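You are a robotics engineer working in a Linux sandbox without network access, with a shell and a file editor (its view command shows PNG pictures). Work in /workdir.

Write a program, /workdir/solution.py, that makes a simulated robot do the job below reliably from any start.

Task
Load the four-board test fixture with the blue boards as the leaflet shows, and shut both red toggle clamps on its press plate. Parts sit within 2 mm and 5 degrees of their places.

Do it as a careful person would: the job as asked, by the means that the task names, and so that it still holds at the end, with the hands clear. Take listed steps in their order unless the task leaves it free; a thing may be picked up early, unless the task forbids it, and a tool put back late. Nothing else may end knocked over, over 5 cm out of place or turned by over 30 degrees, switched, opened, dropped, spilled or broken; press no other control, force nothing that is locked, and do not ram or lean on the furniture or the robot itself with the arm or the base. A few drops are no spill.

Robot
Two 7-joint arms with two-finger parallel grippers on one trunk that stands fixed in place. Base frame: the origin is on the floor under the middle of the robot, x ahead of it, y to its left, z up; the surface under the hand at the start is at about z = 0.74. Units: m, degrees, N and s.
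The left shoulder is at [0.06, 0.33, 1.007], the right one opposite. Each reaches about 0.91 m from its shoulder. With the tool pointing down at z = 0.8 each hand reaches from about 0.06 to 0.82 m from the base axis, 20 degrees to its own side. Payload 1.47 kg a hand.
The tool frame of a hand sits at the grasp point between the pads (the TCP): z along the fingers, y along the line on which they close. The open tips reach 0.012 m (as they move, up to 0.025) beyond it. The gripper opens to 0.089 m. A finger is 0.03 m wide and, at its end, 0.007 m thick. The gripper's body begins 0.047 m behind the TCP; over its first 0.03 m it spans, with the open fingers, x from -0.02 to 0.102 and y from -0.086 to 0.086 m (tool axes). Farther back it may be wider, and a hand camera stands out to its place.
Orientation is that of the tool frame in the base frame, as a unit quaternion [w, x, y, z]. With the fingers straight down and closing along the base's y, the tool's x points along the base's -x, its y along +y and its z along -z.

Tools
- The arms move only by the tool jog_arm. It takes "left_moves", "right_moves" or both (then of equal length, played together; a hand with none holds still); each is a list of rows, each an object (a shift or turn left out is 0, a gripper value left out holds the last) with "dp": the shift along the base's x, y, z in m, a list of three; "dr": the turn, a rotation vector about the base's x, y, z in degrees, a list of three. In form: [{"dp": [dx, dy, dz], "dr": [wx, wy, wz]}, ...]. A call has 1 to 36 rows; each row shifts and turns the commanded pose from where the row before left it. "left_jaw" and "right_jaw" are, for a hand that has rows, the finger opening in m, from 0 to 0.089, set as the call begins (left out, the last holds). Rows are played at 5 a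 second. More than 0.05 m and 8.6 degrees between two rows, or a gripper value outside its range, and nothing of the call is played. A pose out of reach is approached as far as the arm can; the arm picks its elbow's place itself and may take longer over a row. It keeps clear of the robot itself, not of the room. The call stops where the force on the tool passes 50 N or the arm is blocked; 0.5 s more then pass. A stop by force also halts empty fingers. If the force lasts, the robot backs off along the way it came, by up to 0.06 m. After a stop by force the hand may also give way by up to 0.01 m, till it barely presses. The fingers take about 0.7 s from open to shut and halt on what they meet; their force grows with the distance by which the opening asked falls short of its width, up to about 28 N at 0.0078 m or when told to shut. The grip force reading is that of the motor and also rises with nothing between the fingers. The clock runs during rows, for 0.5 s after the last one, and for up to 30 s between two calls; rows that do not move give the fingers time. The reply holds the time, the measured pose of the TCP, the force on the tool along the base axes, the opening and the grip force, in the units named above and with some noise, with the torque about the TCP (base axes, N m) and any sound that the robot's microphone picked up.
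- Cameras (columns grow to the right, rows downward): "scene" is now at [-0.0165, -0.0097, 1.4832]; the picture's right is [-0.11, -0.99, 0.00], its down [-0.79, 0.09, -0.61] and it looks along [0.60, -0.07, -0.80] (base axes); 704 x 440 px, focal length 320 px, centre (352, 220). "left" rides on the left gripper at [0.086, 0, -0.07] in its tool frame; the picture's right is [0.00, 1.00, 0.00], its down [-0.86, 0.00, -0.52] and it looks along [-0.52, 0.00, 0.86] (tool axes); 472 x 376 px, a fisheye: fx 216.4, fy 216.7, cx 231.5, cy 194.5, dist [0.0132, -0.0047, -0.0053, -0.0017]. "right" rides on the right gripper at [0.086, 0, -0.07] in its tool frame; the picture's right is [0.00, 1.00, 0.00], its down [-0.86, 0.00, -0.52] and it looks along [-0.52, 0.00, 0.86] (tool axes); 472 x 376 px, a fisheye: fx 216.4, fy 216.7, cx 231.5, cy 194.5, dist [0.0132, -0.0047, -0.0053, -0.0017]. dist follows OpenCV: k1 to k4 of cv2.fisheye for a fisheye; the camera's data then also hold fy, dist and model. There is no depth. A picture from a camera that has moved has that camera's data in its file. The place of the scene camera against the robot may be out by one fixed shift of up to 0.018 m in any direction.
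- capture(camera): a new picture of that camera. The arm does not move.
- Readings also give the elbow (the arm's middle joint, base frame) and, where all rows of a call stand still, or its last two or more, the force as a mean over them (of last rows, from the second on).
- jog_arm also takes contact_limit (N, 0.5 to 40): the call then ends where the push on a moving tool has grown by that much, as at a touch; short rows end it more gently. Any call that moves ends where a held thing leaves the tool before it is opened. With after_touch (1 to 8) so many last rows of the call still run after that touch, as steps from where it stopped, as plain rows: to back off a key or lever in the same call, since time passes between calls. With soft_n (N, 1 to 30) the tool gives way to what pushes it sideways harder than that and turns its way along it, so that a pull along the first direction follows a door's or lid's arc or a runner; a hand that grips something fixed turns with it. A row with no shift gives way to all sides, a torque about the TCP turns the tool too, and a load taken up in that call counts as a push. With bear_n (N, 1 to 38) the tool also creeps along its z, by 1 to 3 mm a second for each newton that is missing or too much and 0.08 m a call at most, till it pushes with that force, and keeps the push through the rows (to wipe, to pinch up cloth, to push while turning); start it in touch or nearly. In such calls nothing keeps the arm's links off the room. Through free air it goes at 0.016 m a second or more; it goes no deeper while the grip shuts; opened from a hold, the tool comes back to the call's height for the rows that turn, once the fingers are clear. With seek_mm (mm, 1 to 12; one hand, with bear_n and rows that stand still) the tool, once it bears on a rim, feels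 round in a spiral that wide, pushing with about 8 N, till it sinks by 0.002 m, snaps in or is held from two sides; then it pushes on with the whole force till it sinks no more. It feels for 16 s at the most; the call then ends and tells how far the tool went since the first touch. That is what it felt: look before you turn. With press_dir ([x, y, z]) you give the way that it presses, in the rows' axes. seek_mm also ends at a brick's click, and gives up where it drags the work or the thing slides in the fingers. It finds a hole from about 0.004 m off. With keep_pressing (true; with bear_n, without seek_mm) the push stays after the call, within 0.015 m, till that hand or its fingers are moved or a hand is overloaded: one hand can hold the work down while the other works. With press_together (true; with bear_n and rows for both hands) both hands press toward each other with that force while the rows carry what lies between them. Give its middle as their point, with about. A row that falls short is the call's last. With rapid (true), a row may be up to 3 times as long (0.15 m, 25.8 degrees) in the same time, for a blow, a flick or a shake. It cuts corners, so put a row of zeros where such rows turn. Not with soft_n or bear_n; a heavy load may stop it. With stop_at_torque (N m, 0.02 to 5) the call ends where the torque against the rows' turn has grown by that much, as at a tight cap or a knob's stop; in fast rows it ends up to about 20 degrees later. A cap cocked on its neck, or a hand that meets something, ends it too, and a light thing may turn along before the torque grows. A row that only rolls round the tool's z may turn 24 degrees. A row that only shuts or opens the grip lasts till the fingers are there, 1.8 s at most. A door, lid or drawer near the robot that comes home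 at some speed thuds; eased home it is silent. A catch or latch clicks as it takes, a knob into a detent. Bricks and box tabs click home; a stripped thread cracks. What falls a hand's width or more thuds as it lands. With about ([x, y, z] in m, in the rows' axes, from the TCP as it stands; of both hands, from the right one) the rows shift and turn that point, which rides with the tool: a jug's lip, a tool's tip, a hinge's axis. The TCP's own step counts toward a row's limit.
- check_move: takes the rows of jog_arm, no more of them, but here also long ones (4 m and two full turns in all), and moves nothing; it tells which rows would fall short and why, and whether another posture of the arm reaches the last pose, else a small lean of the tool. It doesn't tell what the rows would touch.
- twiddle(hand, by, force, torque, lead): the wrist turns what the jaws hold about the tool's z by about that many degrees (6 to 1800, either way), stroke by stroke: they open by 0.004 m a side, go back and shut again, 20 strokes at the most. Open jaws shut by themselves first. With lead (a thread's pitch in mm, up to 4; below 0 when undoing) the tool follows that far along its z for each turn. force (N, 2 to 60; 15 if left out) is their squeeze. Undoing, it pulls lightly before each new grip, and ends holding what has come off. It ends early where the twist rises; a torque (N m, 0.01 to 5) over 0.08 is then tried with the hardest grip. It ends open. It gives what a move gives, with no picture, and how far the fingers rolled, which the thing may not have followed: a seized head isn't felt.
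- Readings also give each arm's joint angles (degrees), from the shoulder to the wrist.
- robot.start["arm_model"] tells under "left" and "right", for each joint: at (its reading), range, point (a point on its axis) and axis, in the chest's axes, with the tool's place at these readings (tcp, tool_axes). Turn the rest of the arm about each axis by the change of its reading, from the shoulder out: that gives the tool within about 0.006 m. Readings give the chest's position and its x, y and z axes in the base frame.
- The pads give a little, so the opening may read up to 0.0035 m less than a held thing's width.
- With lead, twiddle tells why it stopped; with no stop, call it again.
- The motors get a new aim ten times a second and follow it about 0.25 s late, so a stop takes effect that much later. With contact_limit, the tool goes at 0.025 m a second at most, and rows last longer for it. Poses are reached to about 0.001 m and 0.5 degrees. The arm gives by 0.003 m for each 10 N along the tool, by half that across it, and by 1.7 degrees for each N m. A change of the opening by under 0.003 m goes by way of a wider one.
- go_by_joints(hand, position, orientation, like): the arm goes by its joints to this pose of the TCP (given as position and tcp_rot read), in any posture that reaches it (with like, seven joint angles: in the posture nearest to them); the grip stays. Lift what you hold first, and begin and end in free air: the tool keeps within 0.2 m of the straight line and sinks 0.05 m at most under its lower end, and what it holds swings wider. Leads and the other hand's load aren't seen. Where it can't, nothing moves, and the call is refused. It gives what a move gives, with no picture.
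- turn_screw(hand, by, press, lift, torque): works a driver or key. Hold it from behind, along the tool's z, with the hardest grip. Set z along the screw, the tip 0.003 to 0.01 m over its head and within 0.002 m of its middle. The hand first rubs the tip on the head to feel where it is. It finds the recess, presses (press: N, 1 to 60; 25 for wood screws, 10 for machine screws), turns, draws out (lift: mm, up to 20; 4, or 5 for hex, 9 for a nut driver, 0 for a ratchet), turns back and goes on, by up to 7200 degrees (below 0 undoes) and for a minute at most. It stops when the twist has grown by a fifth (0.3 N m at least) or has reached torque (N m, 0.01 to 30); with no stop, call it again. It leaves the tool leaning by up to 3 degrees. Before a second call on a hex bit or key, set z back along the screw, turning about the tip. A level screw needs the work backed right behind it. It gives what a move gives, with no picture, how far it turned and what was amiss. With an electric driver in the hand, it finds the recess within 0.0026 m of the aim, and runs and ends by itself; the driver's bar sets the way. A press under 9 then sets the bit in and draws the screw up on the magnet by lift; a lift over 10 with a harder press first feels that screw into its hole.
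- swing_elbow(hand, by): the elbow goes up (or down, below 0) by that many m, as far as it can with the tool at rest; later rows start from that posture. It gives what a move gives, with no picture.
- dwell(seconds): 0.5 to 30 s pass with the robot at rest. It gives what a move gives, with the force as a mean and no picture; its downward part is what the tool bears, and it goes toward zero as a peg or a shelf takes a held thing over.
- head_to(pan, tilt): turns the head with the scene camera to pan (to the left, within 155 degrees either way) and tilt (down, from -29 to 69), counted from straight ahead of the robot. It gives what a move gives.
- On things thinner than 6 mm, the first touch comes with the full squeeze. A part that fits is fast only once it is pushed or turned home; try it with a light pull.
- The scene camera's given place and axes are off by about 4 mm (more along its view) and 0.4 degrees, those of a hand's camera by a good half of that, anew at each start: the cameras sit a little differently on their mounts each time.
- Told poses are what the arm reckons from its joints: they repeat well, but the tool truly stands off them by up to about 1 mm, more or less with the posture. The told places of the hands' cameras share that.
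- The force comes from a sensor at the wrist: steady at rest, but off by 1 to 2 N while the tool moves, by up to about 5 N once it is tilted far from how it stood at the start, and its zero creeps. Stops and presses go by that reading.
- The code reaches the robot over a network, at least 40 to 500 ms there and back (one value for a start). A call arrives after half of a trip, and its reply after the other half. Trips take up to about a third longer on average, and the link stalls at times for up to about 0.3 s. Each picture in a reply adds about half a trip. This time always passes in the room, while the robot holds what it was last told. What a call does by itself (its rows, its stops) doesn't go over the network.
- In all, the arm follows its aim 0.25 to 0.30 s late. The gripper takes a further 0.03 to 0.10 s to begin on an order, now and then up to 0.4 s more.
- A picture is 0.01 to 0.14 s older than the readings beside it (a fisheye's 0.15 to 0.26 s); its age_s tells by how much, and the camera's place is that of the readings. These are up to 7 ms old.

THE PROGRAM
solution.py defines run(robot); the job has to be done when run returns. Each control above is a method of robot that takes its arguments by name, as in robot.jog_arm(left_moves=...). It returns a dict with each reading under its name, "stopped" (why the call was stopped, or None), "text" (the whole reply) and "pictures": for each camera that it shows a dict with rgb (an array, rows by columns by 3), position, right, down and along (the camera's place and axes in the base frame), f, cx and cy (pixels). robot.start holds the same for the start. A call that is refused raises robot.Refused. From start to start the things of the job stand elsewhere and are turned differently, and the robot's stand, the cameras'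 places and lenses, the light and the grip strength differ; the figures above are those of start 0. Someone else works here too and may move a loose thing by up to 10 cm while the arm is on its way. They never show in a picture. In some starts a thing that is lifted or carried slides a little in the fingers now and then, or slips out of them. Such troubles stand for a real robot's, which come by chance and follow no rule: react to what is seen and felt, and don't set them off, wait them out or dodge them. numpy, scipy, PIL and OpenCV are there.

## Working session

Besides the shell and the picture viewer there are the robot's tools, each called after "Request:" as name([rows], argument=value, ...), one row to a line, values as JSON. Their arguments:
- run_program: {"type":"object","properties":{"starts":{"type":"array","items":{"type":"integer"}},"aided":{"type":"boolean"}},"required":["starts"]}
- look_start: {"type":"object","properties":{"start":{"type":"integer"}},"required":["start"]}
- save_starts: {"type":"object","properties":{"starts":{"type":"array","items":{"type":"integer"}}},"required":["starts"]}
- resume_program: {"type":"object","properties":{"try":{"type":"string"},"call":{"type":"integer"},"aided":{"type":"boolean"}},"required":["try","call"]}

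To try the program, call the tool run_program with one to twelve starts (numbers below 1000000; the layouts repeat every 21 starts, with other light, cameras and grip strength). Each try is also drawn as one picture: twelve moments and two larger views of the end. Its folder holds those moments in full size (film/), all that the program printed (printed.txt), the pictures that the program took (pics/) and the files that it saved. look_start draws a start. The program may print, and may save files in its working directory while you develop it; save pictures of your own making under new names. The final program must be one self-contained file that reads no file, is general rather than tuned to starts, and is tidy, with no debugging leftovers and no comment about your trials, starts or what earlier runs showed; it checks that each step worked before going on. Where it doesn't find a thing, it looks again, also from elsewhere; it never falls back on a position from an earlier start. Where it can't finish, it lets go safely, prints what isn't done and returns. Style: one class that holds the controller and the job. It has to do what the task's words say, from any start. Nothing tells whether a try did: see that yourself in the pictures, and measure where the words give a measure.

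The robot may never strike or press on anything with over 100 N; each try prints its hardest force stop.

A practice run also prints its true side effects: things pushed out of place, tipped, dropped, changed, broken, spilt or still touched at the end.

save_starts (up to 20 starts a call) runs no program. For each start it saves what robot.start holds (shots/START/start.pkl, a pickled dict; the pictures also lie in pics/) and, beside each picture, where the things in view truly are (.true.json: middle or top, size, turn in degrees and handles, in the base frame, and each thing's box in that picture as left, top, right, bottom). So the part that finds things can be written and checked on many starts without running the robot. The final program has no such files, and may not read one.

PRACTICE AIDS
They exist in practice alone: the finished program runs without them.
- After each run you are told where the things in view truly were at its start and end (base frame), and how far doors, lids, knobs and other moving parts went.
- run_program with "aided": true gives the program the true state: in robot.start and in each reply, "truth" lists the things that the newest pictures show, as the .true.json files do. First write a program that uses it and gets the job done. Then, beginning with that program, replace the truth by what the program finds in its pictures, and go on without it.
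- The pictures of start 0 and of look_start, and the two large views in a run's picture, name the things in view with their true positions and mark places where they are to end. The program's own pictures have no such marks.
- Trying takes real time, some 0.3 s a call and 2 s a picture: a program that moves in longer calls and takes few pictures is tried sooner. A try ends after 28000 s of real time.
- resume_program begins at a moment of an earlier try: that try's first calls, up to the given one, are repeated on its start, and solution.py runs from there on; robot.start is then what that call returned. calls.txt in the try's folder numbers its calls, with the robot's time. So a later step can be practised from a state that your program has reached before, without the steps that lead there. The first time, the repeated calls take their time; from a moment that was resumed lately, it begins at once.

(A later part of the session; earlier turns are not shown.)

```bash
cd /workdir && sed -n 1,420p src/f_job.py
```

```text
# ------------------------------------------------------------------ the controller and the job

HANDS = ('left', 'right')
WIDE = 0.089
HOVER = 0.045
CRUISE = 0.03
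TRIALS = [(0, 0), (0, 0), (0.001, 0), (-0.001, 0), (0, 0.001), (0, -0.001)]
PARKING = {hand: shift(0.34, side * 0.35, 1.06) @ turn('x', 180) for hand, side in zip(HANDS, (1, -1))}


class FixtureLoader:
    """Loads the fixture with one hand at a time while the other is parked. A step that fails raises RuntimeError."""

    def __init__(self, robot):
        self.robot, self.readings = robot, robot.start
        chest = pose(robot.start['chest position'], np.array(robot.start['chest axes'], float).T)
        self.arms = {hand: make_arm(robot.start['arm_model'][hand], chest) for hand in HANDS}
        self.mounts = {camera: np.eye(4) for camera in (*HANDS, 'scene')}
        self.aims = {hand: self.tool(hand) for hand in HANDS}
        self.hand = None
        self.held = None
        self.fixture = None
        self.fixture_by = {}
        self.levers = {side: CLAMP_OPEN for side in SIDES}
        self.things = []
        self.hints = []

    # ---- readings and moves

    def call(self, control, **arguments):
        try:
            reply = getattr(self.robot, control)(**arguments)
        except self.robot.Refused as refusal:
            raise RuntimeError(f'{control} was refused: {refusal}') from refusal
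        if 'left_position' in reply:
            self.readings = reply
        return reply

    def tool(self, hand=None):
        hand = hand or self.hand
        w, x, y, z = self.readings[f'{hand}_tcp_rot']
        return pose(self.readings[f'{hand}_position'], Rotation.from_quat((x, y, z, w)).as_matrix())

    def width(self, hand=None):
        return self.readings[f'{hand or self.hand}_grip_width']

    def play(self, poses, jaw=None, **options):
        """Moves the working hand through the poses, one a row; tells why it stopped early, or None.

        Rows count from the commanded pose, which is tracked here: it is steadier than the measured one.
        """
        hand = self.hand
        if jaw is not None:
            options[f'{hand}_jaw'] = jaw
        for first in range(0, len(poses), 36):
            part = poses[first:first + 36]
            options[f'{hand}_moves'] = [{'dp': (b[:3, 3] - a[:3, 3]).tolist(), 'dr': rotation_between(a, b).tolist()}
                                        for a, b in zip([self.aims[hand], *part], part)]
            stopped = self.call('jog_arm', **options)['stopped']
            astray = stopped or gap(part[-1], self.tool())[0] > 0.01
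            self.aims[hand] = self.tool() if astray else part[-1]
            if self.held and self.width() < 0.5 * self.held.grasp.width:
                lost, self.held = self.held, None
                self.lose(lost, (self.tool() @ lost.in_hand)[:3, 3])
                raise RuntimeError(f'the {lost.model.name} slipped out of the fingers')
            if astray:
                return stopped or 'it fell short'
        return None

    def move(self, *goals, step=0.02, **options):
        """Moves the working hand on straight lines through the goals, with a short rest at each."""
        poses = []
        for a, b in zip([self.aims[self.hand], *goals], goals):
            count = int(np.ceil(max(gap(a, b)[0] / step, gap(a, b)[1] / 5, 1e-6)))
            poses += [blend(a, b, (k + 1) / count) for k in range(count)] + [b]
        return self.play(poses, **options)

    def set_jaw(self, opening):
        self.play([self.aims[self.hand]] * 2, opening)

    def reset_posture(self, hand):
        x, y, z, w = Rotation.from_matrix(PARKING[hand][:3, :3]).as_quat()
        self.call('go_by_joints', hand=hand, position=PARKING[hand][:3, 3].tolist(), orientation=[w, x, y, z],
                  like=solve(self.arms[hand], [PARKING[hand]])[0][0].tolist())
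        self.aims[hand] = self.tool(hand)

    def use(self, hand):
        """Makes this the working hand (or none), after parking the one that worked before."""
        if self.hand not in (hand, None):
            self.travel(PARKING[self.hand], WIDE)
            wanted = solve(self.arms[self.hand], [PARKING[self.hand]])[0][0]
            if np.abs(wanted - self.readings[f'{self.hand}_joint angles']).max() > 20:
                self.reset_posture(self.hand)
        self.hand = hand
        if hand in self.fixture_by:
            self.adopt(self.fixture_by[hand])

    def adopt(self, fixture):
        """Takes this as the fixture's pose and moves all that is known along: each arm reckons a little differently."""
        for thing in self.things:
            thing.frame = fixture @ inverse(self.fixture) @ thing.frame
        self.fixture = fixture

    # ---- what is in the way

    def clamps(self, without=None):
        boxes = []
        for side, angle in self.levers.items():
            boxes += clamp_boxes(side, angle < CLAMP_OPEN / 2)
            if side != without:
                boxes += placed(lever_frame(side, angle), LEVER.bulk)
        return placed(self.fixture, boxes)

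    def obstacles(self, without=(), lever=None):
        boxes = placed(self.fixture, STATION) + self.clamps(lever)
        for thing in self.things:
            if thing is not self.held and all(thing is not other for other in without):
                boxes += placed(thing.frame, thing.model.bulk)
        return boxes

    def room(self, hand, without=(), lever=None):
        parked = placed(PARKING[HANDS[hand == 'left']], [box(0.13, 0.13, (-0.45, 0.04))])
        return solid(self.obstacles(without, lever) + parked)

    def screens(self, thing=None):
        """The boxes that may hide this thing, or the fixture, from a camera."""
        boxes = self.clamps() + placed(self.fixture, [LEAFLET, box(0.158, 0.083, (-FIXTURE_HEIGHT, -0.002))])
        for other in self.things:
            if other is not thing:
                boxes += placed(other.frame, other.model.bulk)
        return boxes

    def travel(self, goal, jaw=None):
        """Takes the working hand, with what it holds, round everything to the goal."""
        load = placed(self.held.in_hand, self.held.model.bulk) if self.held else []
        body = gripper(max(self.width(), jaw or 0), load)
        rows = route(self.arms[self.hand], self.tool(), goal, body, self.room(self.hand), self.fixture[2, 3] + CRUISE)
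        if rows is None:
            raise RuntimeError(f'the {self.hand} hand has no clear way')
        stopped = self.play(rows, jaw)
        if stopped or gap(self.tool(), goal)[0] > 0.006:
            raise RuntimeError(f'the {self.hand} hand did not get there: {stopped}')
        self.aims[self.hand] = blend(goal, self.tool(), 0.5)

    # ---- looking

    def view_of(self, camera, picture):
        blockers = []
        for hand in HANDS:
            own = finger_boxes(self.width(hand)) + PALM
            blockers += placed(self.tool(hand), own if hand == camera else own + WRIST, 0.0015)
        return make_view(picture, self.mounts[camera], blockers)

    def capture(self, camera=None):
        camera = camera or self.hand
        if self.held:
            self.held.frame = self.tool() @ self.held.in_hand
        return self.view_of(camera, self.call('capture', camera=camera)['pictures'][camera])

    def look_at(self, point, distance, hands=HANDS, unlike=()):
        """A picture of the point from the easiest free place that differs from those of the given views."""
        options = []
        for hand in hands:
            arm, room, body = self.arms[hand], self.room(hand), gripper(WIDE)
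            outward = heading(pose(rotation=np.outer(point - arm.shoulder, (1, 0, 0))))
            tools = [viewpoint(point, distance, turn('z', outward) @ turn('y', 180 - tilt) @ turn('z', roll))
                     for tilt in (-15, 0, 15, 30, 45) for roll in range(30, 331, 30)]
            for tool, strain in zip(tools, solve(arm, tools)[1]):
                eye = tool @ CAMERA
                if np.isfinite(strain) and clearance(tool, body, room) > 0.025:
                    way, angle = gap(self.tool(hand), tool)
                    slant = np.degrees(np.arccos(unit(eye[:3, 3] - point)[2]))
                    cost = strain + 2 * way + angle / 200 + (slant / 45) ** 2 + 0.7 * (hand != self.hand)
                    cost += 3 * hidden(np.array([point + 0.02 * UP]), eye[:3, 3], self.clamps()).sum()
                    cost += 3 * sum(gap(eye, v.frame)[1] < 75 and gap(eye, v.frame)[0] < 0.2 for v in unlike)
                    options.append((cost, hand, tool))
        if not options:
            return None
        _, hand, tool = min(options, key=lambda option: option[0])
        self.use(hand)
        self.travel(tool, WIDE)
        return self.capture()

    def find_fixture(self):
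        """Finds the fixture roughly by its two red levers."""
        for pan, tilt in ((0, 48), (-12, 40), (12, 40), (0, 58)):
            self.call('head_to', pan=pan, tilt=tilt)
            view = self.capture('scene')
            grip = apply(lever_frame(1, CLAMP_OPEN), 0.0625 * UP)
            spots = colour_spots(LEVER, view, FIXTURE_TOP + grip[2])[:14]
            fits = []
            for left, right in ((a, b) for a in spots for b in spots if abs(a[1] - b[1] - 2 * grip[0]) < 0.04):
                guess = shift(*(left + right)[:2] / 2, FIXTURE_TOP) @ turn('z', np.degrees(np.arctan2(*(right - left)[1::-1])))
                fits.append(settle(FIXTURE, [guess @ turn('z', a) for a in range(-4, 5, 2)], [view], 0.02, LYING))
            best = max(fits, key=lambda found: found.quality, default=None)
            if best and best.quality > 0.3:
                self.fixture = best.frame
                return view
        raise RuntimeError('the fixture was not found')

    def calibrate(self, hand):
        """Measures the fixture from several sides, and with it the true place of the hand's camera on its mount."""
        views, places = [], []
        for away in (0.26, 0.2, 0.24, 0.28, 0.22, 0.25):
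            view = self.look_at(self.fixture[:3, 3], away, [hand], views)
            if view is None:
                continue
            guesses = [self.fixture @ turn('z', angle) for angle in range(-3, 4)]
            found = settle(FIXTURE, guesses, [view], 0.016 if views else 0.03, (0.01, 0.01, 0.01, 0.5, 0.5, 3), tries=5)
            if found.quality < 0.75:
                continue
            if not views:
                self.adopt(shift(*found.frame[:2, 3], FIXTURE_TOP) @ turn('z', heading(found.frame)))
            views.append(view)
            places.append(found.frame[:3, 3] - self.fixture[:3, 3])
            if len(views) >= 3:
                slopes = np.vstack([np.c_[np.eye(3)[:, :2], -view.told[:3, :3]] for view in views])
                x, y, *mount = np.linalg.solve(slopes.T @ slopes + 0.03 * np.eye(5), slopes.T @ np.ravel(places))
                for view in views:
                    view.frame = view.told @ pose(mount)
                found = fit(FIXTURE, shift(x, y) @ self.fixture, views, (0.005, 0.005, 3e-5, 0.005, 0.005, 1),
                            (3, 3, 2, 2, 1.5), mount_freedom=(0.004, 0.004, 0.004, 0.5, 0.5, 0.5))
                if found.quality > 0.85:
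                    self.adopt(found.frame)
                    self.fixture_by[hand], self.mounts[hand] = found.frame, pose(mount) @ found.mount
                    for view in views:
                        view.frame = view.told @ self.mounts[hand]
                    return views
        raise RuntimeError(f'the {hand} camera does not show the fixture clearly')

    def known(self, model):
        return [thing for thing in self.things if thing.model is model]

    def lose(self, thing, last_seen):
        self.things = [other for other in self.things if other is not thing]
        self.hints.append((thing.model, np.r_[last_seen[:2], BENCH_HEIGHT]))

    def leads(self, model, view):
        """Places on the bench or the fixture where the view suggests a part of this kind that is not yet known."""
        taken = [b for t in self.things if model is not BOARD or t.model is BOARD for b in placed(t.frame, t.model.bulk)]
        if model is not BOARD:
            taken += placed(self.fixture, STATION[1:]) + self.clamps()
        places = []
        for level, support in ((-FIXTURE_HEIGHT, BENCH), (0.011, BODY)):
            height = self.fixture[2, 3] + level
            for spot in colour_spots(model, view, height + model.mark):
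                over = apply(inverse(self.fixture @ support[0]), spot)[:2]
                seen = not hidden(spot[None], view.frame[:3, 3], self.screens()[:-1]).any()
                if (np.abs(over) < support[1][:2]).all() and seen and not under(spot, taken, 0.006):
                    places.append(np.r_[spot[:2], height])
        return places

    def spot(self, view, models):
        """Notes the parts of these kinds that the view shows and that were not known."""
        for model in models:
            for place in self.leads(model, view)[:6]:
                others = self.known(model)
                if len(others) < model.count and all(np.linalg.norm(t.frame[:3, 3] - place) > 0.035 for t in others):
                    found = settle(model, [shift(*place) @ turn('z', a) for a in model.turns], [view], 0.024,
                                   LOOSE if model is BOARD else LYING, self.screens())
                    if found.quality > 0.55 and found.count > 40 and all(gap(t.frame, found.frame)[0] > 0.02 for t in others):
                        self.things.append(SimpleNamespace(model=model, frame=found.frame, seat=None))

    def search(self, model):
        """Looks for the missing parts of this kind: where they were last, where the head sees some, then all over."""
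        def places():
            yield from (place for kind, place in self.hints[-1:] if kind is model)
            self.use(None)
            yield from self.leads(model, self.capture('scene'))[:4]
            yield from apply(self.fixture, [(x, y, -FIXTURE_HEIGHT) for x, y in (
                (0, -0.22), (-0.28, -0.25), (-0.42, -0.1), (-0.27, 0.03), (0, 0), (0.27, 0.05), (0.42, -0.1), (0.28, -0.25))])

        views = []
        for place in places() if len(self.known(model)) < model.count else ():
            if not under(place, [b for t in self.known(model) for b in placed(t.frame, model.bulk)], 0.006):
                view = self.look_at(place, 0.26, unlike=views[-1:])
                if view:
                    views.append(view)
                    self.spot(view, (BOARD, NEST, PLATE, HOLDER))
            if len(self.known(model)) == model.count:
                break

    # ---- planning a grasp

    def holds(self, hand, model, frames, offsets):
        """The tool's poses for each pose, grasp and spin of the part, and the arm's worst strain over the offsets."""
        tools = np.array([[[frame @ spin @ grasp.tool for spin in model.spins] for grasp in model.grasps]
                          for frame in frames])
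        flat = tools.reshape(-1, 4, 4)
        strain = solve(self.arms[hand], flat)[1]
        for offset in offsets:
            able = np.isfinite(strain)
            if able.any():
                further = solve(self.arms[hand], shift(*self.fixture[:3, :3] @ offset) @ flat[able])[1]
                strain[able] = np.maximum(strain[able], further)
        return tools, strain.reshape(tools.shape[:3])

    def plan(self, thing, goals, entry):
        """The best hand and grasp for taking the thing to one of the goals; None if there is none."""
        model, options, best = thing.model, [], None
        for hand in HANDS:
            room = self.room(hand, [thing])
            takes, take_strain = self.holds(hand, model, [thing.frame], [HOVER * UP])
            gives, give_strain = self.holds(hand, model, goals, entry)
            costs = take_strain.min(2) + give_strain.min(2) + [(grasp.tilt / 35) ** 2 for grasp in model.grasps]
            options += [SimpleNamespace(cost=costs[g, k] + 0.4 * (hand != self.hand), hand=hand, room=room, goal=g, thing=thing,
                                        grasp=model.grasps[k], takes=(takes[0, k], take_strain[0, k]),
                                        gives=(gives[g, k], give_strain[g, k]))
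                        for g, k in np.argwhere(np.isfinite(costs))]
        for option in sorted(options, key=lambda option: option.cost):
            if best and option.cost >= best.cost:
                break
            self.detail(option, thing, entry)
            if option.cost < (best.cost if best else np.inf):
                body = gripper(option.grasp.width, placed(option.in_hand, model.bulk))
                if route(self.arms[option.hand], option.above, option.before, body, option.room,
                         self.fixture[2, 3] + CRUISE):
                    best = option
        return best

    def detail(self, option, thing, entry):
        """Chooses an option's poses at both ends, and adds to its cost for coming near other things."""
        body, room = gripper(option.grasp.opening), option.room
        steps = [shift(*self.fixture[:3, :3] @ offset) for offset in entry]

        def easiest(tools, strains, steps):
            spares = [min(clearance(step @ tool, body, room) for step in steps) if np.isfinite(strain) else 0
                      for tool, strain in zip(tools, strains)]
            costs = strains - strains.min() + [tightness(spare) for spare in spares]
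            option.cost += costs.min()
            return tools[costs.argmin()]

        option.take = easiest(*option.takes, [shift(), shift(z=HOVER / 2)] if thing.model is POST else [shift()])
        option.give = easiest(*option.gives, [shift(), *steps])
        option.before, option.in_hand = steps[0] @ option.give, inverse(option.take) @ thing.frame
        option.cost += (gap(self.tool(option.hand), option.take)[1] + gap(option.take, option.give)[1]) / 400
        if np.isfinite(option.cost):
            load = [] if thing.model is POST else placed(option.in_hand, thing.model.bulk)
            way, spare = way_out(option.take, gripper(option.grasp.opening, load), room, HOVER,
                                 EXITS[:1] if thing.model is POST or thing.seat is not None else EXITS)
            option.above = shift(*way * HOVER) @ option.take
            option.cost += tightness(spare) + 0.3 * np.linalg.norm(way[:2])

    # ---- picking and placing

    def measure(self, thing, view, freedom, radius, turns=(0,)):
        """The thing's pose in the view, near where it is thought to be; None if it does not show there."""
        guesses = [thing.frame @ turn('z', angle) for angle in turns]
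        found = settle(thing.model, guesses, [view], radius, freedom, self.screens(thing))
        return found.frame if found.quality > 0.5 and found.count > 20 else None

    def relocate(self, thing):
        """Measures a loose thing anew from close by."""
        view = self.capture()
        if thing.model is POST:
            holder = self.known(HOLDER)[0]
            frame = self.measure(holder, view, STANDING, 0.008)
            if frame is None:
                raise RuntimeError('the post holder does not show clearly')
            for post in self.known(POST):
                if post.seat is None:
                    post.frame = frame @ inverse(holder.frame) @ post.frame
            holder.frame = frame
            return
        frame = self.measure(thing, view, LOOSE, 0.01, (-4, 0, 4, 176, 180, 184))
        if frame is None:
            self.lose(thing, thing.frame[:3, 3])
            self.spot(view, [thing.model])
            raise RuntimeError(f'the {thing.model.name} is no longer where it was')
        lowest = (frame @ solid(thing.model.bulk).points)[2].min()
        thing.frame = shift(z=max(0, self.fixture[2, 3] - FIXTURE_HEIGHT - lowest)) @ frame

    def pick(self, thing, plan):
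        """Goes over the thing and takes it up; False if it lies too differently for the plan."""
        self.use(plan.hand)
        self.travel(plan.above, plan.grasp.opening)
        self.relocate(thing)
        take = thing.frame @ inverse(plan.in_hand)
        above = take @ inverse(plan.take) @ plan.above
        if (gap(take, plan.take)[0] > 0.012 or gap(take, plan.take)[1] > 8
                or clearance(take, gripper(plan.grasp.opening), self.room(self.hand, [thing])) < 0.0005):
            return False
        if self.move(blend(take, above, 0.75), take, step=0.005, contact_limit=6):
            if gap(self.tool(), take)[0] > 0.004:
                self.move(above)
                raise RuntimeError(f'the fingers met something on the way to the {thing.model.name}')
            self.move(shift(z=0.0015) @ self.tool())
        self.set_jaw(0)
        if not -0.0045 < self.width() - plan.grasp.width < 0.002:
            self.set_jaw(plan.grasp.opening)
            self.move(above)
            raise RuntimeError(f'the fingers missed the {thing.model.name}')
        thing.in_hand = inverse(self.tool()) @ thing.frame
        thing.in_hand[1, 3] = plan.in_hand[1, 3]
        thing.grasp, thing.seat, self.held = plan.grasp, None, thing
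        if self.move(above, step=0.01):
            raise RuntimeError(f'the {thing.model.name} is stuck')
        return True

    def look_at_held(self):
        """A picture, and from it how the held thing sits in the fingers."""
        thing, view = self.held, self.capture()
        if thing.model is POST:
            found = fit(POST, thing.frame, [view], (0.0003, 0.0003, 0.003, 0.3, 0.3, 0.01))
            return view
        frame = self.measure(thing, view, IN_HAND, 0.006, (-3, 0, 3))
        if frame is not None:
            thing.frame, thing.in_hand = frame, inverse(self.tool()) @ frame
        return view

    def seat_frame(self, model, seat, view):
        """The pose of a seat as this view shows it; the boards' seats go with the nest."""
        if model is BOARD:
            nest = self.known(NEST)[0]
            base, found = nest.frame, fit(NEST, nest.frame, [view], FIXED, blockers=self.screens(nest))
        else:
            base, found = self.fixture, fit(FIXTURE, self.fixture, [view], FIXED, blockers=self.screens())
        return (found.frame if found.quality > 0.5 and found.count > 40 else base) @ model.seats[seat]
```

```bash
cd /workdir && sed -n 421,900p src/f_job.py; cat dev/debug.py dev/inj1.py dev/build.sh dev/log.sh
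```

```text
    def tool_for(self, goal):
        """The tool's pose that brings the held thing to this pose; a post may stand turned any way."""
        if self.held.model is POST:
            goal = goal @ turn('z', heading(inverse(goal) @ self.tool() @ self.held.in_hand))
        return goal @ inverse(self.held.in_hand)

    def place(self, thing, plan, seat):
        """Lines the held thing up over its seat, lowers it home, lets go and checks how it sits."""
        model = thing.model
        self.travel(plan.before @ plan.in_hand @ inverse(thing.in_hand))
        for attempt, (x, y) in enumerate(TRIALS):
            goal = self.seat_frame(model, seat, self.look_at_held())
            way = [self.tool_for(goal @ shift(x, y) @ shift(*offset)) for offset in model.entry[attempt > 0:]]
            if self.move(*way[model.entry[0][1] == 0 and len(way) > 1:], step=0.005, contact_limit=8):
                raise RuntimeError(f'the {model.name} met something on its way in')
            self.move(self.tool_for(goal @ shift(x, y, -0.0005)), step=0.003, contact_limit=6)
            self.look_at_held()
            if thing.frame[2, 3] - goal[2, 3] < 0.0025:
                break
            self.move(way[-1], step=0.01)
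        else:
            raise RuntimeError(f'the {model.name} does not go home')
        self.release()
        view = self.capture()
        goal = self.seat_frame(model, seat, view)
        if model is POST:
            thing.frame = goal
            fit(POST, thing.frame, [view], (0.001, 0.001, 0.003, 1, 1, 0.01), blockers=self.screens(thing))
        else:
            frame = self.measure(thing, view, IN_HAND, 0.004)
            if frame is not None:
                thing.frame = frame
            if frame is None or gap(frame, goal)[0] > 0.002 or gap(frame, goal)[1] > 2.5:
                raise RuntimeError(f'the {model.name} does not sit right')
        thing.seat = seat

    def release(self):
        """Opens the fingers a little and lifts them off."""
        thing, self.held = self.held, None
        thing.frame = self.tool() @ thing.in_hand
        self.set_jaw(thing.grasp.opening)
        self.move(shift(z=HOVER) @ self.aims[self.hand], step=0.015)

    def free_spots(self, thing):
        """Poses on the bench where the thing would lie clear of everything, the nearest first."""
        room = solid(self.obstacles([thing])[1:])
        body = solid(placed(shift(), thing.model.bulk, 0.02), wire=True)
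        spots = [self.fixture @ shift(x, y, -FIXTURE_HEIGHT) @ turn('z', angle) for x in np.arange(-0.48, 0.43, 0.06)
                 for y in np.arange(-0.3, 0.01, 0.06) for angle in range(0, 360, 45)]
        spots.sort(key=lambda spot: gap(spot, thing.frame)[0] + gap(spot, thing.frame)[1] / 1500)
        return [spot for spot in spots if clearance(spot, body, room) > 0]

    def lay(self, spot):
        """Lays the held thing on this spot of the bench."""
        self.travel(self.tool_for(shift(z=0.02) @ spot))
        self.look_at_held()
        self.move(self.tool_for(shift(z=-0.001) @ spot), step=0.003, contact_limit=5)
        self.release()

    def shift_nearer(self, thing, goals):
        """Lays a thing that no single grasp can bring to its seat on a spot from where one can."""
        model, was, spots = thing.model, thing.frame, []
        for spot in self.free_spots(thing)[:400:3]:
            thing.frame = spot
            onward = self.plan(thing, goals, model.entry)
            if onward and onward.cost < 2.5:
                spots.append(spot)
            if len(spots) == 12:
                break
        thing.frame = was
        for _ in range(3):
            plan = spots and self.plan(thing, spots, [(0, 0, 0.02)])
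            if plan and self.pick(thing, plan):
                return self.lay(spots[plan.goal])
        raise RuntimeError(f'there is no way to grasp the {model.name}')

    def install(self, model):
        """Brings one more part of this kind to a free seat."""
        self.search(HOLDER if model is POST else model)
        free = [k for k in range(len(model.seats)) if all(thing.seat != k for thing in self.known(model))]
        goals = [self.fixture @ model.seats[k] for k in free]
        loose = [thing for thing in self.known(model) if thing.seat is None]
        if not loose:
            raise RuntimeError(f'no {model.name} was found')
        for _ in range(3):
            plans = [plan for plan in (self.plan(thing, goals, model.entry) for thing in loose) if plan]
            if not plans:
                return self.shift_nearer(loose[0], goals)
            plan = min(plans, key=lambda plan: plan.cost)
            if self.pick(plan.thing, plan):
                return self.place(plan.thing, plan, free[plan.goal])
            loose = [plan.thing]
        raise RuntimeError(f'the {model.name} cannot be grasped')

    def recover(self):
        """Frees the working hand after a step that failed."""
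        if self.held:
            for spot in self.free_spots(self.held)[:200]:
                tool = self.tool_for(spot)
                if (np.isfinite(solve(self.arms[self.hand], [tool])[1][0])
                        and clearance(tool, gripper(self.held.grasp.opening), self.room(self.hand)) > 0.005):
                    return self.lay(spot)

    def load(self, model):
        for _ in range(model.count + 6):
            if sum(thing.seat is not None for thing in self.known(model)) == model.count:
                return
            try:
                self.install(model)
            except RuntimeError as trouble:
                print(trouble)
                self.recover()
        raise RuntimeError(f'not every {model.name} is in its place')

    # ---- the clamps

    def lever_angle(self, side, view):
        """How far open the view shows the clamp's lever; None if it does not show."""
        fits = [fit(LEVER, self.fixture @ lever_frame(side, angle), [view], (0.001, 0.001, 0.001, 1, 8, 0.01))
                for angle in range(0, 70, 6)]
        best = max(fits, key=lambda found: found.count)
        axis = (inverse(self.fixture @ lever_frame(side, 0)) @ best.frame)[:3, 2]
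        return np.degrees(np.arctan2(axis[0], axis[2])) if best.count >= 12 else None

    def shut(self, side):
        """Takes the clamp's lever between the fingers and swings it upright about its pivot."""
        angles = np.linspace(self.levers[side], -1.5, 24)
        options = []
        for hand in HANDS:
            room = self.room(hand, lever=side)
            for grasp in LEVER.grasps:
                tools = [self.fixture @ lever_frame(side, angle) @ grasp.tool for angle in angles]
                strain = solve(self.arms[hand], tools[::23] + [tools[0] @ shift(z=-HOVER), tools[-1] @ shift(z=-HOVER)])[1]
                cost = strain.max() + tightness(clearance(tools[0], gripper(grasp.opening), room))
                options.append((cost + sum((180 - lean(t)) ** 2 for t in tools[::23]) / 4000, hand, grasp, tools))
        cost, hand, grasp, tools = min(options, key=lambda option: option[0])
        if not np.isfinite(cost):
            raise RuntimeError('a clamp is out of reach')
        self.use(hand)
        self.travel(tools[0] @ shift(z=-HOVER), grasp.opening)
        view = self.capture()
        print('lever', self.lever_angle(side, view))
        if self.move(tools[0], step=0.005, contact_limit=6):
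            raise RuntimeError('the fingers met something on the way to a clamp')
        self.set_jaw(0)
        for k in range(1, 24, 4):
            self.play(tools[k:k + 4])
        self.capture()
        self.set_jaw(grasp.opening)
        self.move(self.tool() @ shift(z=-HOVER), step=0.015)
        self.levers[side] = 0
        print('lever', self.lever_angle(side, self.capture()))

    # ---- the job

    def survey(self):
        for hand in HANDS:
            self.reset_posture(hand)
        self.find_fixture()
        for hand, models in (('left', [NEST]), ('right', [HOLDER, PLATE, BOARD])):
            for view in self.calibrate(hand):
                self.spot(view, (BOARD, NEST, PLATE, HOLDER))
            for model in models:
                self.search(model)
        for holder in self.known(HOLDER):
            self.things += [SimpleNamespace(model=POST, frame=holder.frame @ shift(side * 0.025, 0, SOCKET_FLOOR), seat=None)
                            for side in SIDES]

    def run(self):
        self.survey()
        for model in (POST, NEST, BOARD, PLATE):
            self.load(model)
        for side in SIDES:
            self.shut(side)
        self.use(None)


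def run(robot):
    FixtureLoader(robot).run()


# ================================================================== development hooks
import pickle as _pk, time as _tm, traceback as _tb
np.set_printoptions(precision=4, suppress=True, linewidth=200)
_fit, _settle = fit, settle
_L = SimpleNamespace(n=0, calls=0, quiet=0, fits=[], file=open('log.txt', 'w'))
_print = print


def log(*a):
    _print(*a, file=_L.file, flush=True)


def print(*a):
    log(*a)
    _print(f'#{_L.calls}', *a)



def _show(f):
    return f'{np.round(f[:3, 3] * 1e3, 1)} yaw {heading(f):.2f} lean {lean(f):.2f}'


def _note(model, found, views, blockers, before):
    ns = [getattr(v, 'n', -1) for v in views]
    d = inverse(before) @ found.frame
    log(f'      fit {model.name} v{ns} q{found.quality:.2f} n{found.count} {_show(found.frame)} moved {np.round(d[:3, 3] * 1e3, 1)} {np.round(rotation_between(np.eye(4), d), 1)}')
    _L.fits.append((model.name, ns, found.frame, found.quality, list(blockers)))


def fit(model, frame, views, freedom, reaches=(4, 3, 2, 1.5), blockers=(), mount_freedom=None):
    found = _fit(model, frame, views, freedom, reaches, blockers, mount_freedom)
    if not _L.quiet and model is not LEVER:
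        _note(model, found, views, blockers, frame)
        if mount_freedom:
            log('      mount', np.round(found.mount[:3, 3] * 1e3, 2), np.round(rotation_between(np.eye(4), found.mount), 2))
    return found


def settle(model, guesses, views, radius, freedom, blockers=(), **k):
    _L.quiet += 1
    found = _settle(model, guesses, views, radius, freedom, blockers, **k)
    _L.quiet -= 1
    _note(model, found, views, blockers, min(guesses, key=lambda g: gap(g, found.frame)[1]))
    return found


class Debug(FixtureLoader):
    def call(self, control, **a):
        reply = super().call(control, **a)
        _L.calls += 1
        if control != 'capture':
            h = self.hand or a.get('hand', 'left')
            rows = a.get(h + '_moves', [])
            opts = {k: v for k, v in a.items() if 'moves' not in k and k not in ('position', 'orientation', 'like')}
            log(f"  #{_L.calls} t{reply['time']:.1f} {control[:3]} {h[0]} r{len(rows)} {opts} -> {np.round(np.array(reply[h + '_position']) * 1e3, 1)} w{reply[h + '_grip_width'] * 1e3:.1f} F{reply[h + '_contact_force']} j{np.round(reply[h + '_joint angles']).astype(int)}"
                  + (f" STOP {reply['stopped']}" if reply['stopped'] else '')
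                  + ''.join(f' {k}={v}' for k, v in reply.items() if k not in self.robot.start and k not in ('stopped', 'truth') and not any(w in k for w in ('torque', 'mean force', 'allow'))))
        return reply

    def play(self, poses, jaw=None, **k):
        r = super().play(poses, jaw, **k)
        if not r:
            log(f'      off {np.round((self.tool()[:3, 3] - poses[-1][:3, 3]) * 1e3, 1)} {np.round(rotation_between(poses[-1], self.tool()), 1)}')
        return r

    def view_of(self, camera, picture):
        view = super().view_of(camera, picture)
        _L.n += 1
        view.n = _L.n
        log(f'  #{_L.calls} picture v{view.n} {camera}')
        _pk.dump(dict(picture=picture, camera=camera, mount=self.mounts[camera], blockers=view.blockers, tool=self.tool(camera) if camera != 'scene' else None,
                      truth=self.readings.get('truth'), held=self.held and (self.held.model.name, self.held.in_hand), fixture=self.fixture, things=[(t.model.name, t.frame, t.seat) for t in self.things]), open(f'v{view.n:03d}.pkl', 'wb'))
        return view

    def plan(self, thing, goals, entry):
        t = _tm.process_time()
        p = super().plan(thing, goals, entry)
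        log(f'    plan {thing.model.name} at {_show(thing.frame)}:', p and f'{p.hand} cost {p.cost:.2f} tilt {p.grasp.tilt} w {p.grasp.width} goal {p.goal}', f'{_tm.process_time() - t:.1f}s')
        return p


def _traced(name):
    def method(self, *a, **k):
        log(f'== {name}', *[getattr(getattr(x, "model", x), "name", x) for x in a[:1] if not isinstance(x, np.ndarray)], f'(call {_L.calls})')
        return getattr(FixtureLoader, name)(self, *a, **k)
    setattr(Debug, name, method)


for _n in ('calibrate', 'search', 'pick', 'place', 'release', 'shut', 'install', 'recover', 'lay', 'shift_nearer'):
    if hasattr(FixtureLoader, _n):
        _traced(_n)


def run(robot):
    try:
        Debug(robot).run()
    except Exception:
        print(_tb.format_exc())
    _pk.dump(_L.fits, open('fits.pkl', 'wb'))
    print('cpu', _tm.process_time())


import zlib as _zl
class Drops(Debug):
    def place(self, thing, plan, seat):
        model = thing.model
        if model is NEST and self.rng.random() < 2:
            if not self.drop_nest:
                return super().place(thing, plan, seat)
        if model is POST and self.real_posts:
            return super().place(thing, plan, seat)
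        goal = plan.before @ plan.in_hand @ inverse(thing.in_hand)
        body = gripper(self.width(), placed(thing.in_hand, model.bulk))
        rows = route(self.arms[self.hand], self.tool(), goal, body, self.room(self.hand), self.fixture[2, 3] + CRUISE) or [self.tool()]
        if model in (NEST, PLATE):
            end = self.tool_for(self.fixture @ model.seats[seat] @ shift(*model.entry[1]))
            rows += [blend(goal, end, k / 8) for k in range(1, 9)]
        length = np.cumsum([gap(a, b)[0] for a, b in zip([self.tool()] + rows, rows)])
        low = 0.6 if model in (NEST, PLATE) else 0.15
        n = int(np.searchsorted(length, self.rng.uniform(low, 1) * length[-1])) + 1
        self.play(rows[:n])
        frame = self.tool() @ thing.in_hand
        self.held = None
        self.play([self.aims[self.hand]] * 6, thing.grasp.width + 0.004)
        log('DROP', model.name, _show(frame))
        thing.frame, thing.seat = shift(z=-1), seat
        self.move(shift(z=0.04) @ self.tool())
        first = self.look_at(np.r_[frame[:2, 3], 0.76], 0.26, [self.hand])
        if model is POST:
            self.look_at(np.r_[frame[:2, 3], 0.76], 0.3, [self.hand], [first])
            self.use(None)
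            self.capture('scene')
        log('TRUTH', [(t['name'], t['centre'], t['yaw'], t['tilt']) for t in self.readings.get('truth', []) if model.name in t['name']])
        if model is NEST:
            raise SystemExit

    def run(self):
        self.rng = np.random.default_rng(_zl.crc32(np.ascontiguousarray(self.robot.start['pictures']['scene']['rgb']).tobytes()))
        self.real_posts = self.rng.random() < 0.3
        self.drop_nest = self.real_posts and self.rng.random() < 0.5
        self.survey()
        try:
            for model in (POST, NEST, BOARD, PLATE):
                self.load(model)
        except (SystemExit, RuntimeError) as e:
            print(e)
        self.use(None)
        self.capture('scene')
        log('TRUTH', [(t['name'], t['centre'], t['yaw'], t['tilt']) for t in self.readings.get('truth', []) if 'clamp' not in t['name']])


Debug = Drops
#!/bin/bash
cd /workdir
if [ "$1" = final ]; then cat src/*.py > solution.py; else cat src/*.py dev/debug.py $1 > solution.py; fi
python -c "import ast;ast.parse(open('solution.py').read())" && wc -l solution.py
#!/bin/bash
# log.sh RUN [from] [to]
sed 's/ \(left\|right\) joints allow.*//; s/ left_mean force.*//; s/STOP stopped in row \([0-9]*\) ([a-z]* hand): /STOP r\1 /' $(ls /workdir/runs/$1*/log.txt /workdir/runs/$1*/printed.txt 2>/dev/null | head -1) | grep -v '^      off' | grep -v '    plan' | awk -v a=${2:-0} -v b=${3:-9999} '/^  #[0-9]+/{n=substr($1,2)+0} n>=a&&n<=b' | sed 's/ j\[[-0-9 ]*\]//; s/  */ /g' | cut -c1-${W:-150}
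```

```bash
cd /workdir && ls runs/ | tail -30; ls runs/010_start16 | head -20; grep -n -i "block\|STOP" runs/010_start1[016]/log.txt | cut -c1-330 | head -40
```

```text
003_start5
004_start5
005_start1
006_start1
007_start0
008_start0
009_start1
009_start2
009_start3
009_start4
009_start5
009_start6
010_start10
010_start11
010_start12
010_start13
010_start14
010_start15
010_start16
010_start7
010_start8
010_start9
calls.txt
film
film.png
fits.pkl
log.txt
pics
printed.txt
solution.py
v001.pkl
v002.pkl
v003.pkl
v004.pkl
v005.pkl
v006.pkl
v007.pkl
v008.pkl
v009.pkl
v010.pkl
v011.pkl
v012.pkl
runs/010_start10/log.txt:118:  #47 t115.8 jog r r17 {'right_jaw': 0.089} -> [ 449.1 -232.1 1028.6] w88.8 F[0.2, 0.2, 0.3] j[ 52 -23 -33 127 -12  68  34] STOP stopped in row 12 (right hand): the arm was blocked (forearm on something outside); the commanded pose is now the measured one the right forearm leant on something, up to 4
runs/010_start10/log.txt:119:the right hand did not get there: stopped in row 12 (right hand): the arm was blocked (forearm on something outside); the commanded pose is now the measured one
runs/010_start10/log.txt:125:  #48 t117.9 jog r r7 {'right_jaw': 0.089} -> [ 431.8 -247.8 1031.1] w88.8 F[0.0, 0.4, 0.2] j[ 46 -26 -29 129 -13  71  31] STOP stopped in row 3 (right hand): the arm was blocked (forearm on something outside); the commanded pose is now the measured one the right forearm leant on something, up to 69 
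runs/010_start10/log.txt:126:the right hand did not get there: stopped in row 3 (right hand): the arm was blocked (forearm on something outside); the commanded pose is now the measured one
runs/010_start10/log.txt:132:  #49 t120.1 jog r r7 {'right_jaw': 0.089} -> [ 421.4 -258.8 1033.9] w88.8 F[0.2, 0.1, -0.1] j[ 42 -27 -25 130 -12  72  28] STOP stopped in row 3 (right hand): the arm was blocked (forearm on something outside); the commanded pose is now the measured one the right forearm leant on something, up to 22
runs/010_start10/log.txt:133:the right hand did not get there: stopped in row 3 (right hand): the arm was blocked (forearm on something outside); the commanded pose is now the measured one
runs/010_start10/log.txt:139:  #50 t122.3 jog r r6 {'right_jaw': 0.089} -> [ 407.8 -274.1 1037.9] w88.8 F[0.1, 0.4, 0.0] j[ 36 -30 -22 131 -11  74  25] STOP stopped in row 3 (right hand): the arm was blocked; the commanded pose is now the measured one the right forearm leant on something, up to 24 N= hardest press of base, trunk
runs/010_start10/log.txt:140:the right hand did not get there: stopped in row 3 (right hand): the arm was blocked; the commanded pose is now the measured one
runs/010_start10/log.txt:146:  #51 t124.5 jog r r5 {'right_jaw': 0.089} -> [ 392.3 -293.1 1042. ] w88.8 F[0.1, 0.0, 0.0] j[ 31 -32 -19 133 -11  76  21] STOP stopped in row 3 (right hand): the arm was blocked; the commanded pose is now the measured one the right forearm leant on something, up to 33 N= hardest press of base, trunk
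runs/010_start10/log.txt:147:the right hand did not get there: stopped in row 3 (right hand): the arm was blocked; the commanded pose is now the measured one
runs/010_start10/log.txt:153:  #52 t126.0 jog r r5 {'right_jaw': 0.089} -> [ 370.3 -317.  1049.8] w88.8 F[-0.1, 0.4, 0.2] j[ 30 -37 -20 134 -12  80  17] STOP stopped in row 3 (right hand): the arm was blocked; the commanded pose is now the measured one the right forearm leant on something, up to 23 N= hardest press of base, trun
runs/010_start10/log.txt:154:the right hand did not get there: stopped in row 3 (right hand): the arm was blocked; the commanded pose is now the measured one
runs/010_start10/log.txt:160:  #53 t128.8 jog r r4 {'right_jaw': 0.089} -> [ 360.  -324.2 1049.6] w88.8 F[0.1, 0.2, 0.2] j[ 25 -38 -17 135 -11  82  14] STOP stopped in row 3 (right hand): the arm was blocked (forearm on something outside); the commanded pose is now the measured one the right forearm leant on something, up to 64 
runs/010_start10/log.txt:161:the right hand did not get there: stopped in row 3 (right hand): the arm was blocked (forearm on something outside); the commanded pose is now the measured one
runs/010_start10/log.txt:167:  #54 t130.5 jog r r3 {'right_jaw': 0.089} -> [ 340.  -350.1 1060.4] w88.8 F[0.1, 0.1, 0.4] j[ 23 -42 -19 135 -12  86  10] hardest press of base, trunk or arm so far=64 N stops so far=7
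runs/010_start10/log.txt:169:  #55 t131.9 go_ r r0 {'hand': 'right'} -> [ 339.7 -349.6 1059.4] w88.8 F[0.0, 0.2, 0.4] j[ -4 -39   0 136   0  84  -4] hardest press of base, trunk or arm so far=64 N stops so far=7
runs/010_start10/log.txt:170:  #56 t136.1 jog l r17 {'left_jaw': 0.022} -> [678.4 490.7 820.5] w21.6 F[-0.3, 0.0, 0.4] j[-11  42  -5  82   4  57  22] hardest press of base, trunk or arm so far=64 N stops so far=7
runs/010_start10/log.txt:174:  #58 t139.6 jog l r12 {'contact_limit': 6} -> [680.  497.  774.9] w21.6 F[-0.5, 0.2, 0.8] j[-12  46  -5  82   4  52  21] hardest press of base, trunk or arm so far=64 N stops so far=7
runs/010_start10/log.txt:176:  #59 t140.9 jog l r2 {'left_jaw': 0} -> [680.  495.9 774.7] w11.9 F[-0.5, 0.1, 0.0] j[-11  46  -5  82   4  52  22] hardest press of base, trunk or arm so far=64 N stops so far=7
runs/010_start10/log.txt:178:  #60 t142.8 jog l r6 {} -> [679.7 496.5 819.7] w11.9 F[-0.3, -0.1, -2.9] j[-11  42  -5  81   4  57  22] hardest press of base, trunk or arm so far=64 N stops so far=7
runs/010_start10/log.txt:181:  #61 t148.2 jog l r23 {} -> [527.6  98.  884.4] w11.9 F[-0.4, -0.1, -2.8] j[ 15  15  12 112  -4  53  29] hardest press of base, trunk or arm so far=64 N stops so far=7
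runs/010_start10/log.txt:186:  #63 t154.4 jog l r25 {'contact_limit': 8} -> [638.  100.4 885. ] w11.9 F[-0.7, 0.0, -3.1] j[15 34  9 84 -6 62 26] hardest press of base, trunk or arm so far=64 N stops so far=7
runs/010_start10/log.txt:188:  #64 t159.9 jog l r24 {'contact_limit': 6} -> [638.1 100.3 816.6] w11.9 F[-0.7, 0.1, 0.2] j[15 39  9 88 -7 54 26] hardest press of base, trunk or arm so far=64 N stops so far=7
runs/010_start10/log.txt:193:  #66 t161.5 jog l r2 {'left_jaw': 0.022} -> [638.1  99.9 816.1] w21.6 F[-0.4, -0.2, 0.4] j[15 39  9 88 -7 54 26] hardest press of base, trunk or arm so far=64 N stops so far=7
runs/010_start10/log.txt:195:  #67 t163.2 jog l r5 {} -> [637.6 100.  861.5] w21.6 F[-0.4, 0.0, 0.1] j[15 35  9 86 -6 59 26] hardest press of base, trunk or arm so far=64 N stops so far=7
runs/010_start10/log.txt:201:  #69 t167.3 jog l r15 {'left_jaw': 0.089} -> [ 339.9  347.7 1060.4] w88.8 F[-0.3, 0.1, 0.2] j[  0 -39  -2 135  -1  84  -2] hardest press of base, trunk or arm so far=64 N stops so far=7
runs/010_start11/log.txt:176:  #68 t167.7 jog l r9 {} -> [479.4 -33.  864.7] w0.0 F[1.6, 0.7, -0.5] j[ 32  23  10 105  -6  54  60] STOP stopped in row 9 (left hand): the held thing left the tool; the commanded pose is now the measured one stopped in row 9 (left hand)=the held thing left the tool; the commanded pose is now the me
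runs/010_start11/log.txt:318:  #124 t312.9 jog r r16 {'right_jaw': 0.089} -> [ 375.5 -287.6 1039.7] w88.3 F[0.1, -0.3, -0.2] j[ 54 -40 -34 133 -21  82  15] STOP stopped in row 14 (right hand): the arm was blocked; the commanded pose is now the measured one the right forearm leant on something, up to 18 N= stops so far=1 stopped 
runs/010_start11/log.txt:330:    raise RuntimeError(f'the {self.hand} hand did not get there: {stopped}')
runs/010_start11/log.txt:331:RuntimeError: the right hand did not get there: stopped in row 14 (right hand): the arm was blocked; the commanded pose is now the measured one
runs/010_start16/log.txt:86:  #33 t80.2 jog r r9 {'contact_limit': 6} -> [690.1  -6.5 849.2] w9.9 F[-0.3, -0.3, -0.1] j[23 52  7 61 -8 62 16] STOP stopped in row 5 (right hand): the force on the tool changed by as much as was asked; the commanded pose now lies on the row's line, as far along as the tool got stopped in row 5 (rig
runs/010_start16/log.txt:112:  #43 t93.9 jog r r14 {'right_jaw': 0.026} -> [ 745.6 -200.   862.1] w25.7 F[-1.3, -0.2, 0.8] j[-28  46  40  94  19  26 -73] STOP stopped in row 12 (right hand): the arm was blocked (forearm on something outside); the commanded pose is now the measured one the right forearm leant on something, up to 
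runs/010_start16/log.txt:113:the right hand did not get there: stopped in row 12 (right hand): the arm was blocked (forearm on something outside); the commanded pose is now the measured one
runs/010_start16/log.txt:119:  #44 t96.5 jog r r4 {'right_jaw': 0.026} -> [ 747.9 -206.8  862.6] w25.7 F[-0.9, -0.7, 0.6] j[-27  45  39  93  26  28 -81] STOP stopped in row 3 (right hand): the arm was blocked (forearm on something outside); the commanded pose is now the measured one the right forearm leant on something, up to 43
runs/010_start16/log.txt:120:the right hand did not get there: stopped in row 3 (right hand): the arm was blocked (forearm on something outside); the commanded pose is now the measured one
runs/010_start16/log.txt:126:  #45 t99.0 jog r r3 {'right_jaw': 0.026} -> [ 751.4 -214.9  863.2] w25.7 F[-0.8, -0.8, 1.0] j[-26  45  36  92  32  30 -88] STOP stopped in row 2 (right hand): the arm was blocked (forearm on something outside); the commanded pose is now the measured one the right forearm leant on something, up to 40
runs/010_start16/log.txt:127:the right hand did not get there: stopped in row 2 (right hand): the arm was blocked (forearm on something outside); the commanded pose is now the measured one
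runs/010_start16/log.txt:133:  #46 t100.9 jog r r3 {'right_jaw': 0.026} -> [ 753.8 -227.7  859.3] w25.7 F[-1.2, -0.2, 0.7] j[-28  46  37  91  32  31 -91] STOP stopped in row 3 (right hand): the arm was blocked (forearm on something outside); the commanded pose is now the measured one the right forearm leant on something, up to 3
runs/010_start16/log.txt:134:the right hand did not get there: stopped in row 3 (right hand): the arm was blocked (forearm on something outside); the commanded pose is now the measured one
runs/010_start16/log.txt:140:  #47 t102.8 jog r r3 {'right_jaw': 0.026} -> [ 754.9 -222.   867. ] w25.7 F[-1.6, -0.5, 0.9] j[-29  47  38  91  33  31 -92] the right forearm leant on something, up to 44 N= hardest press of base, trunk or arm so far=43 N stops so far=4
```

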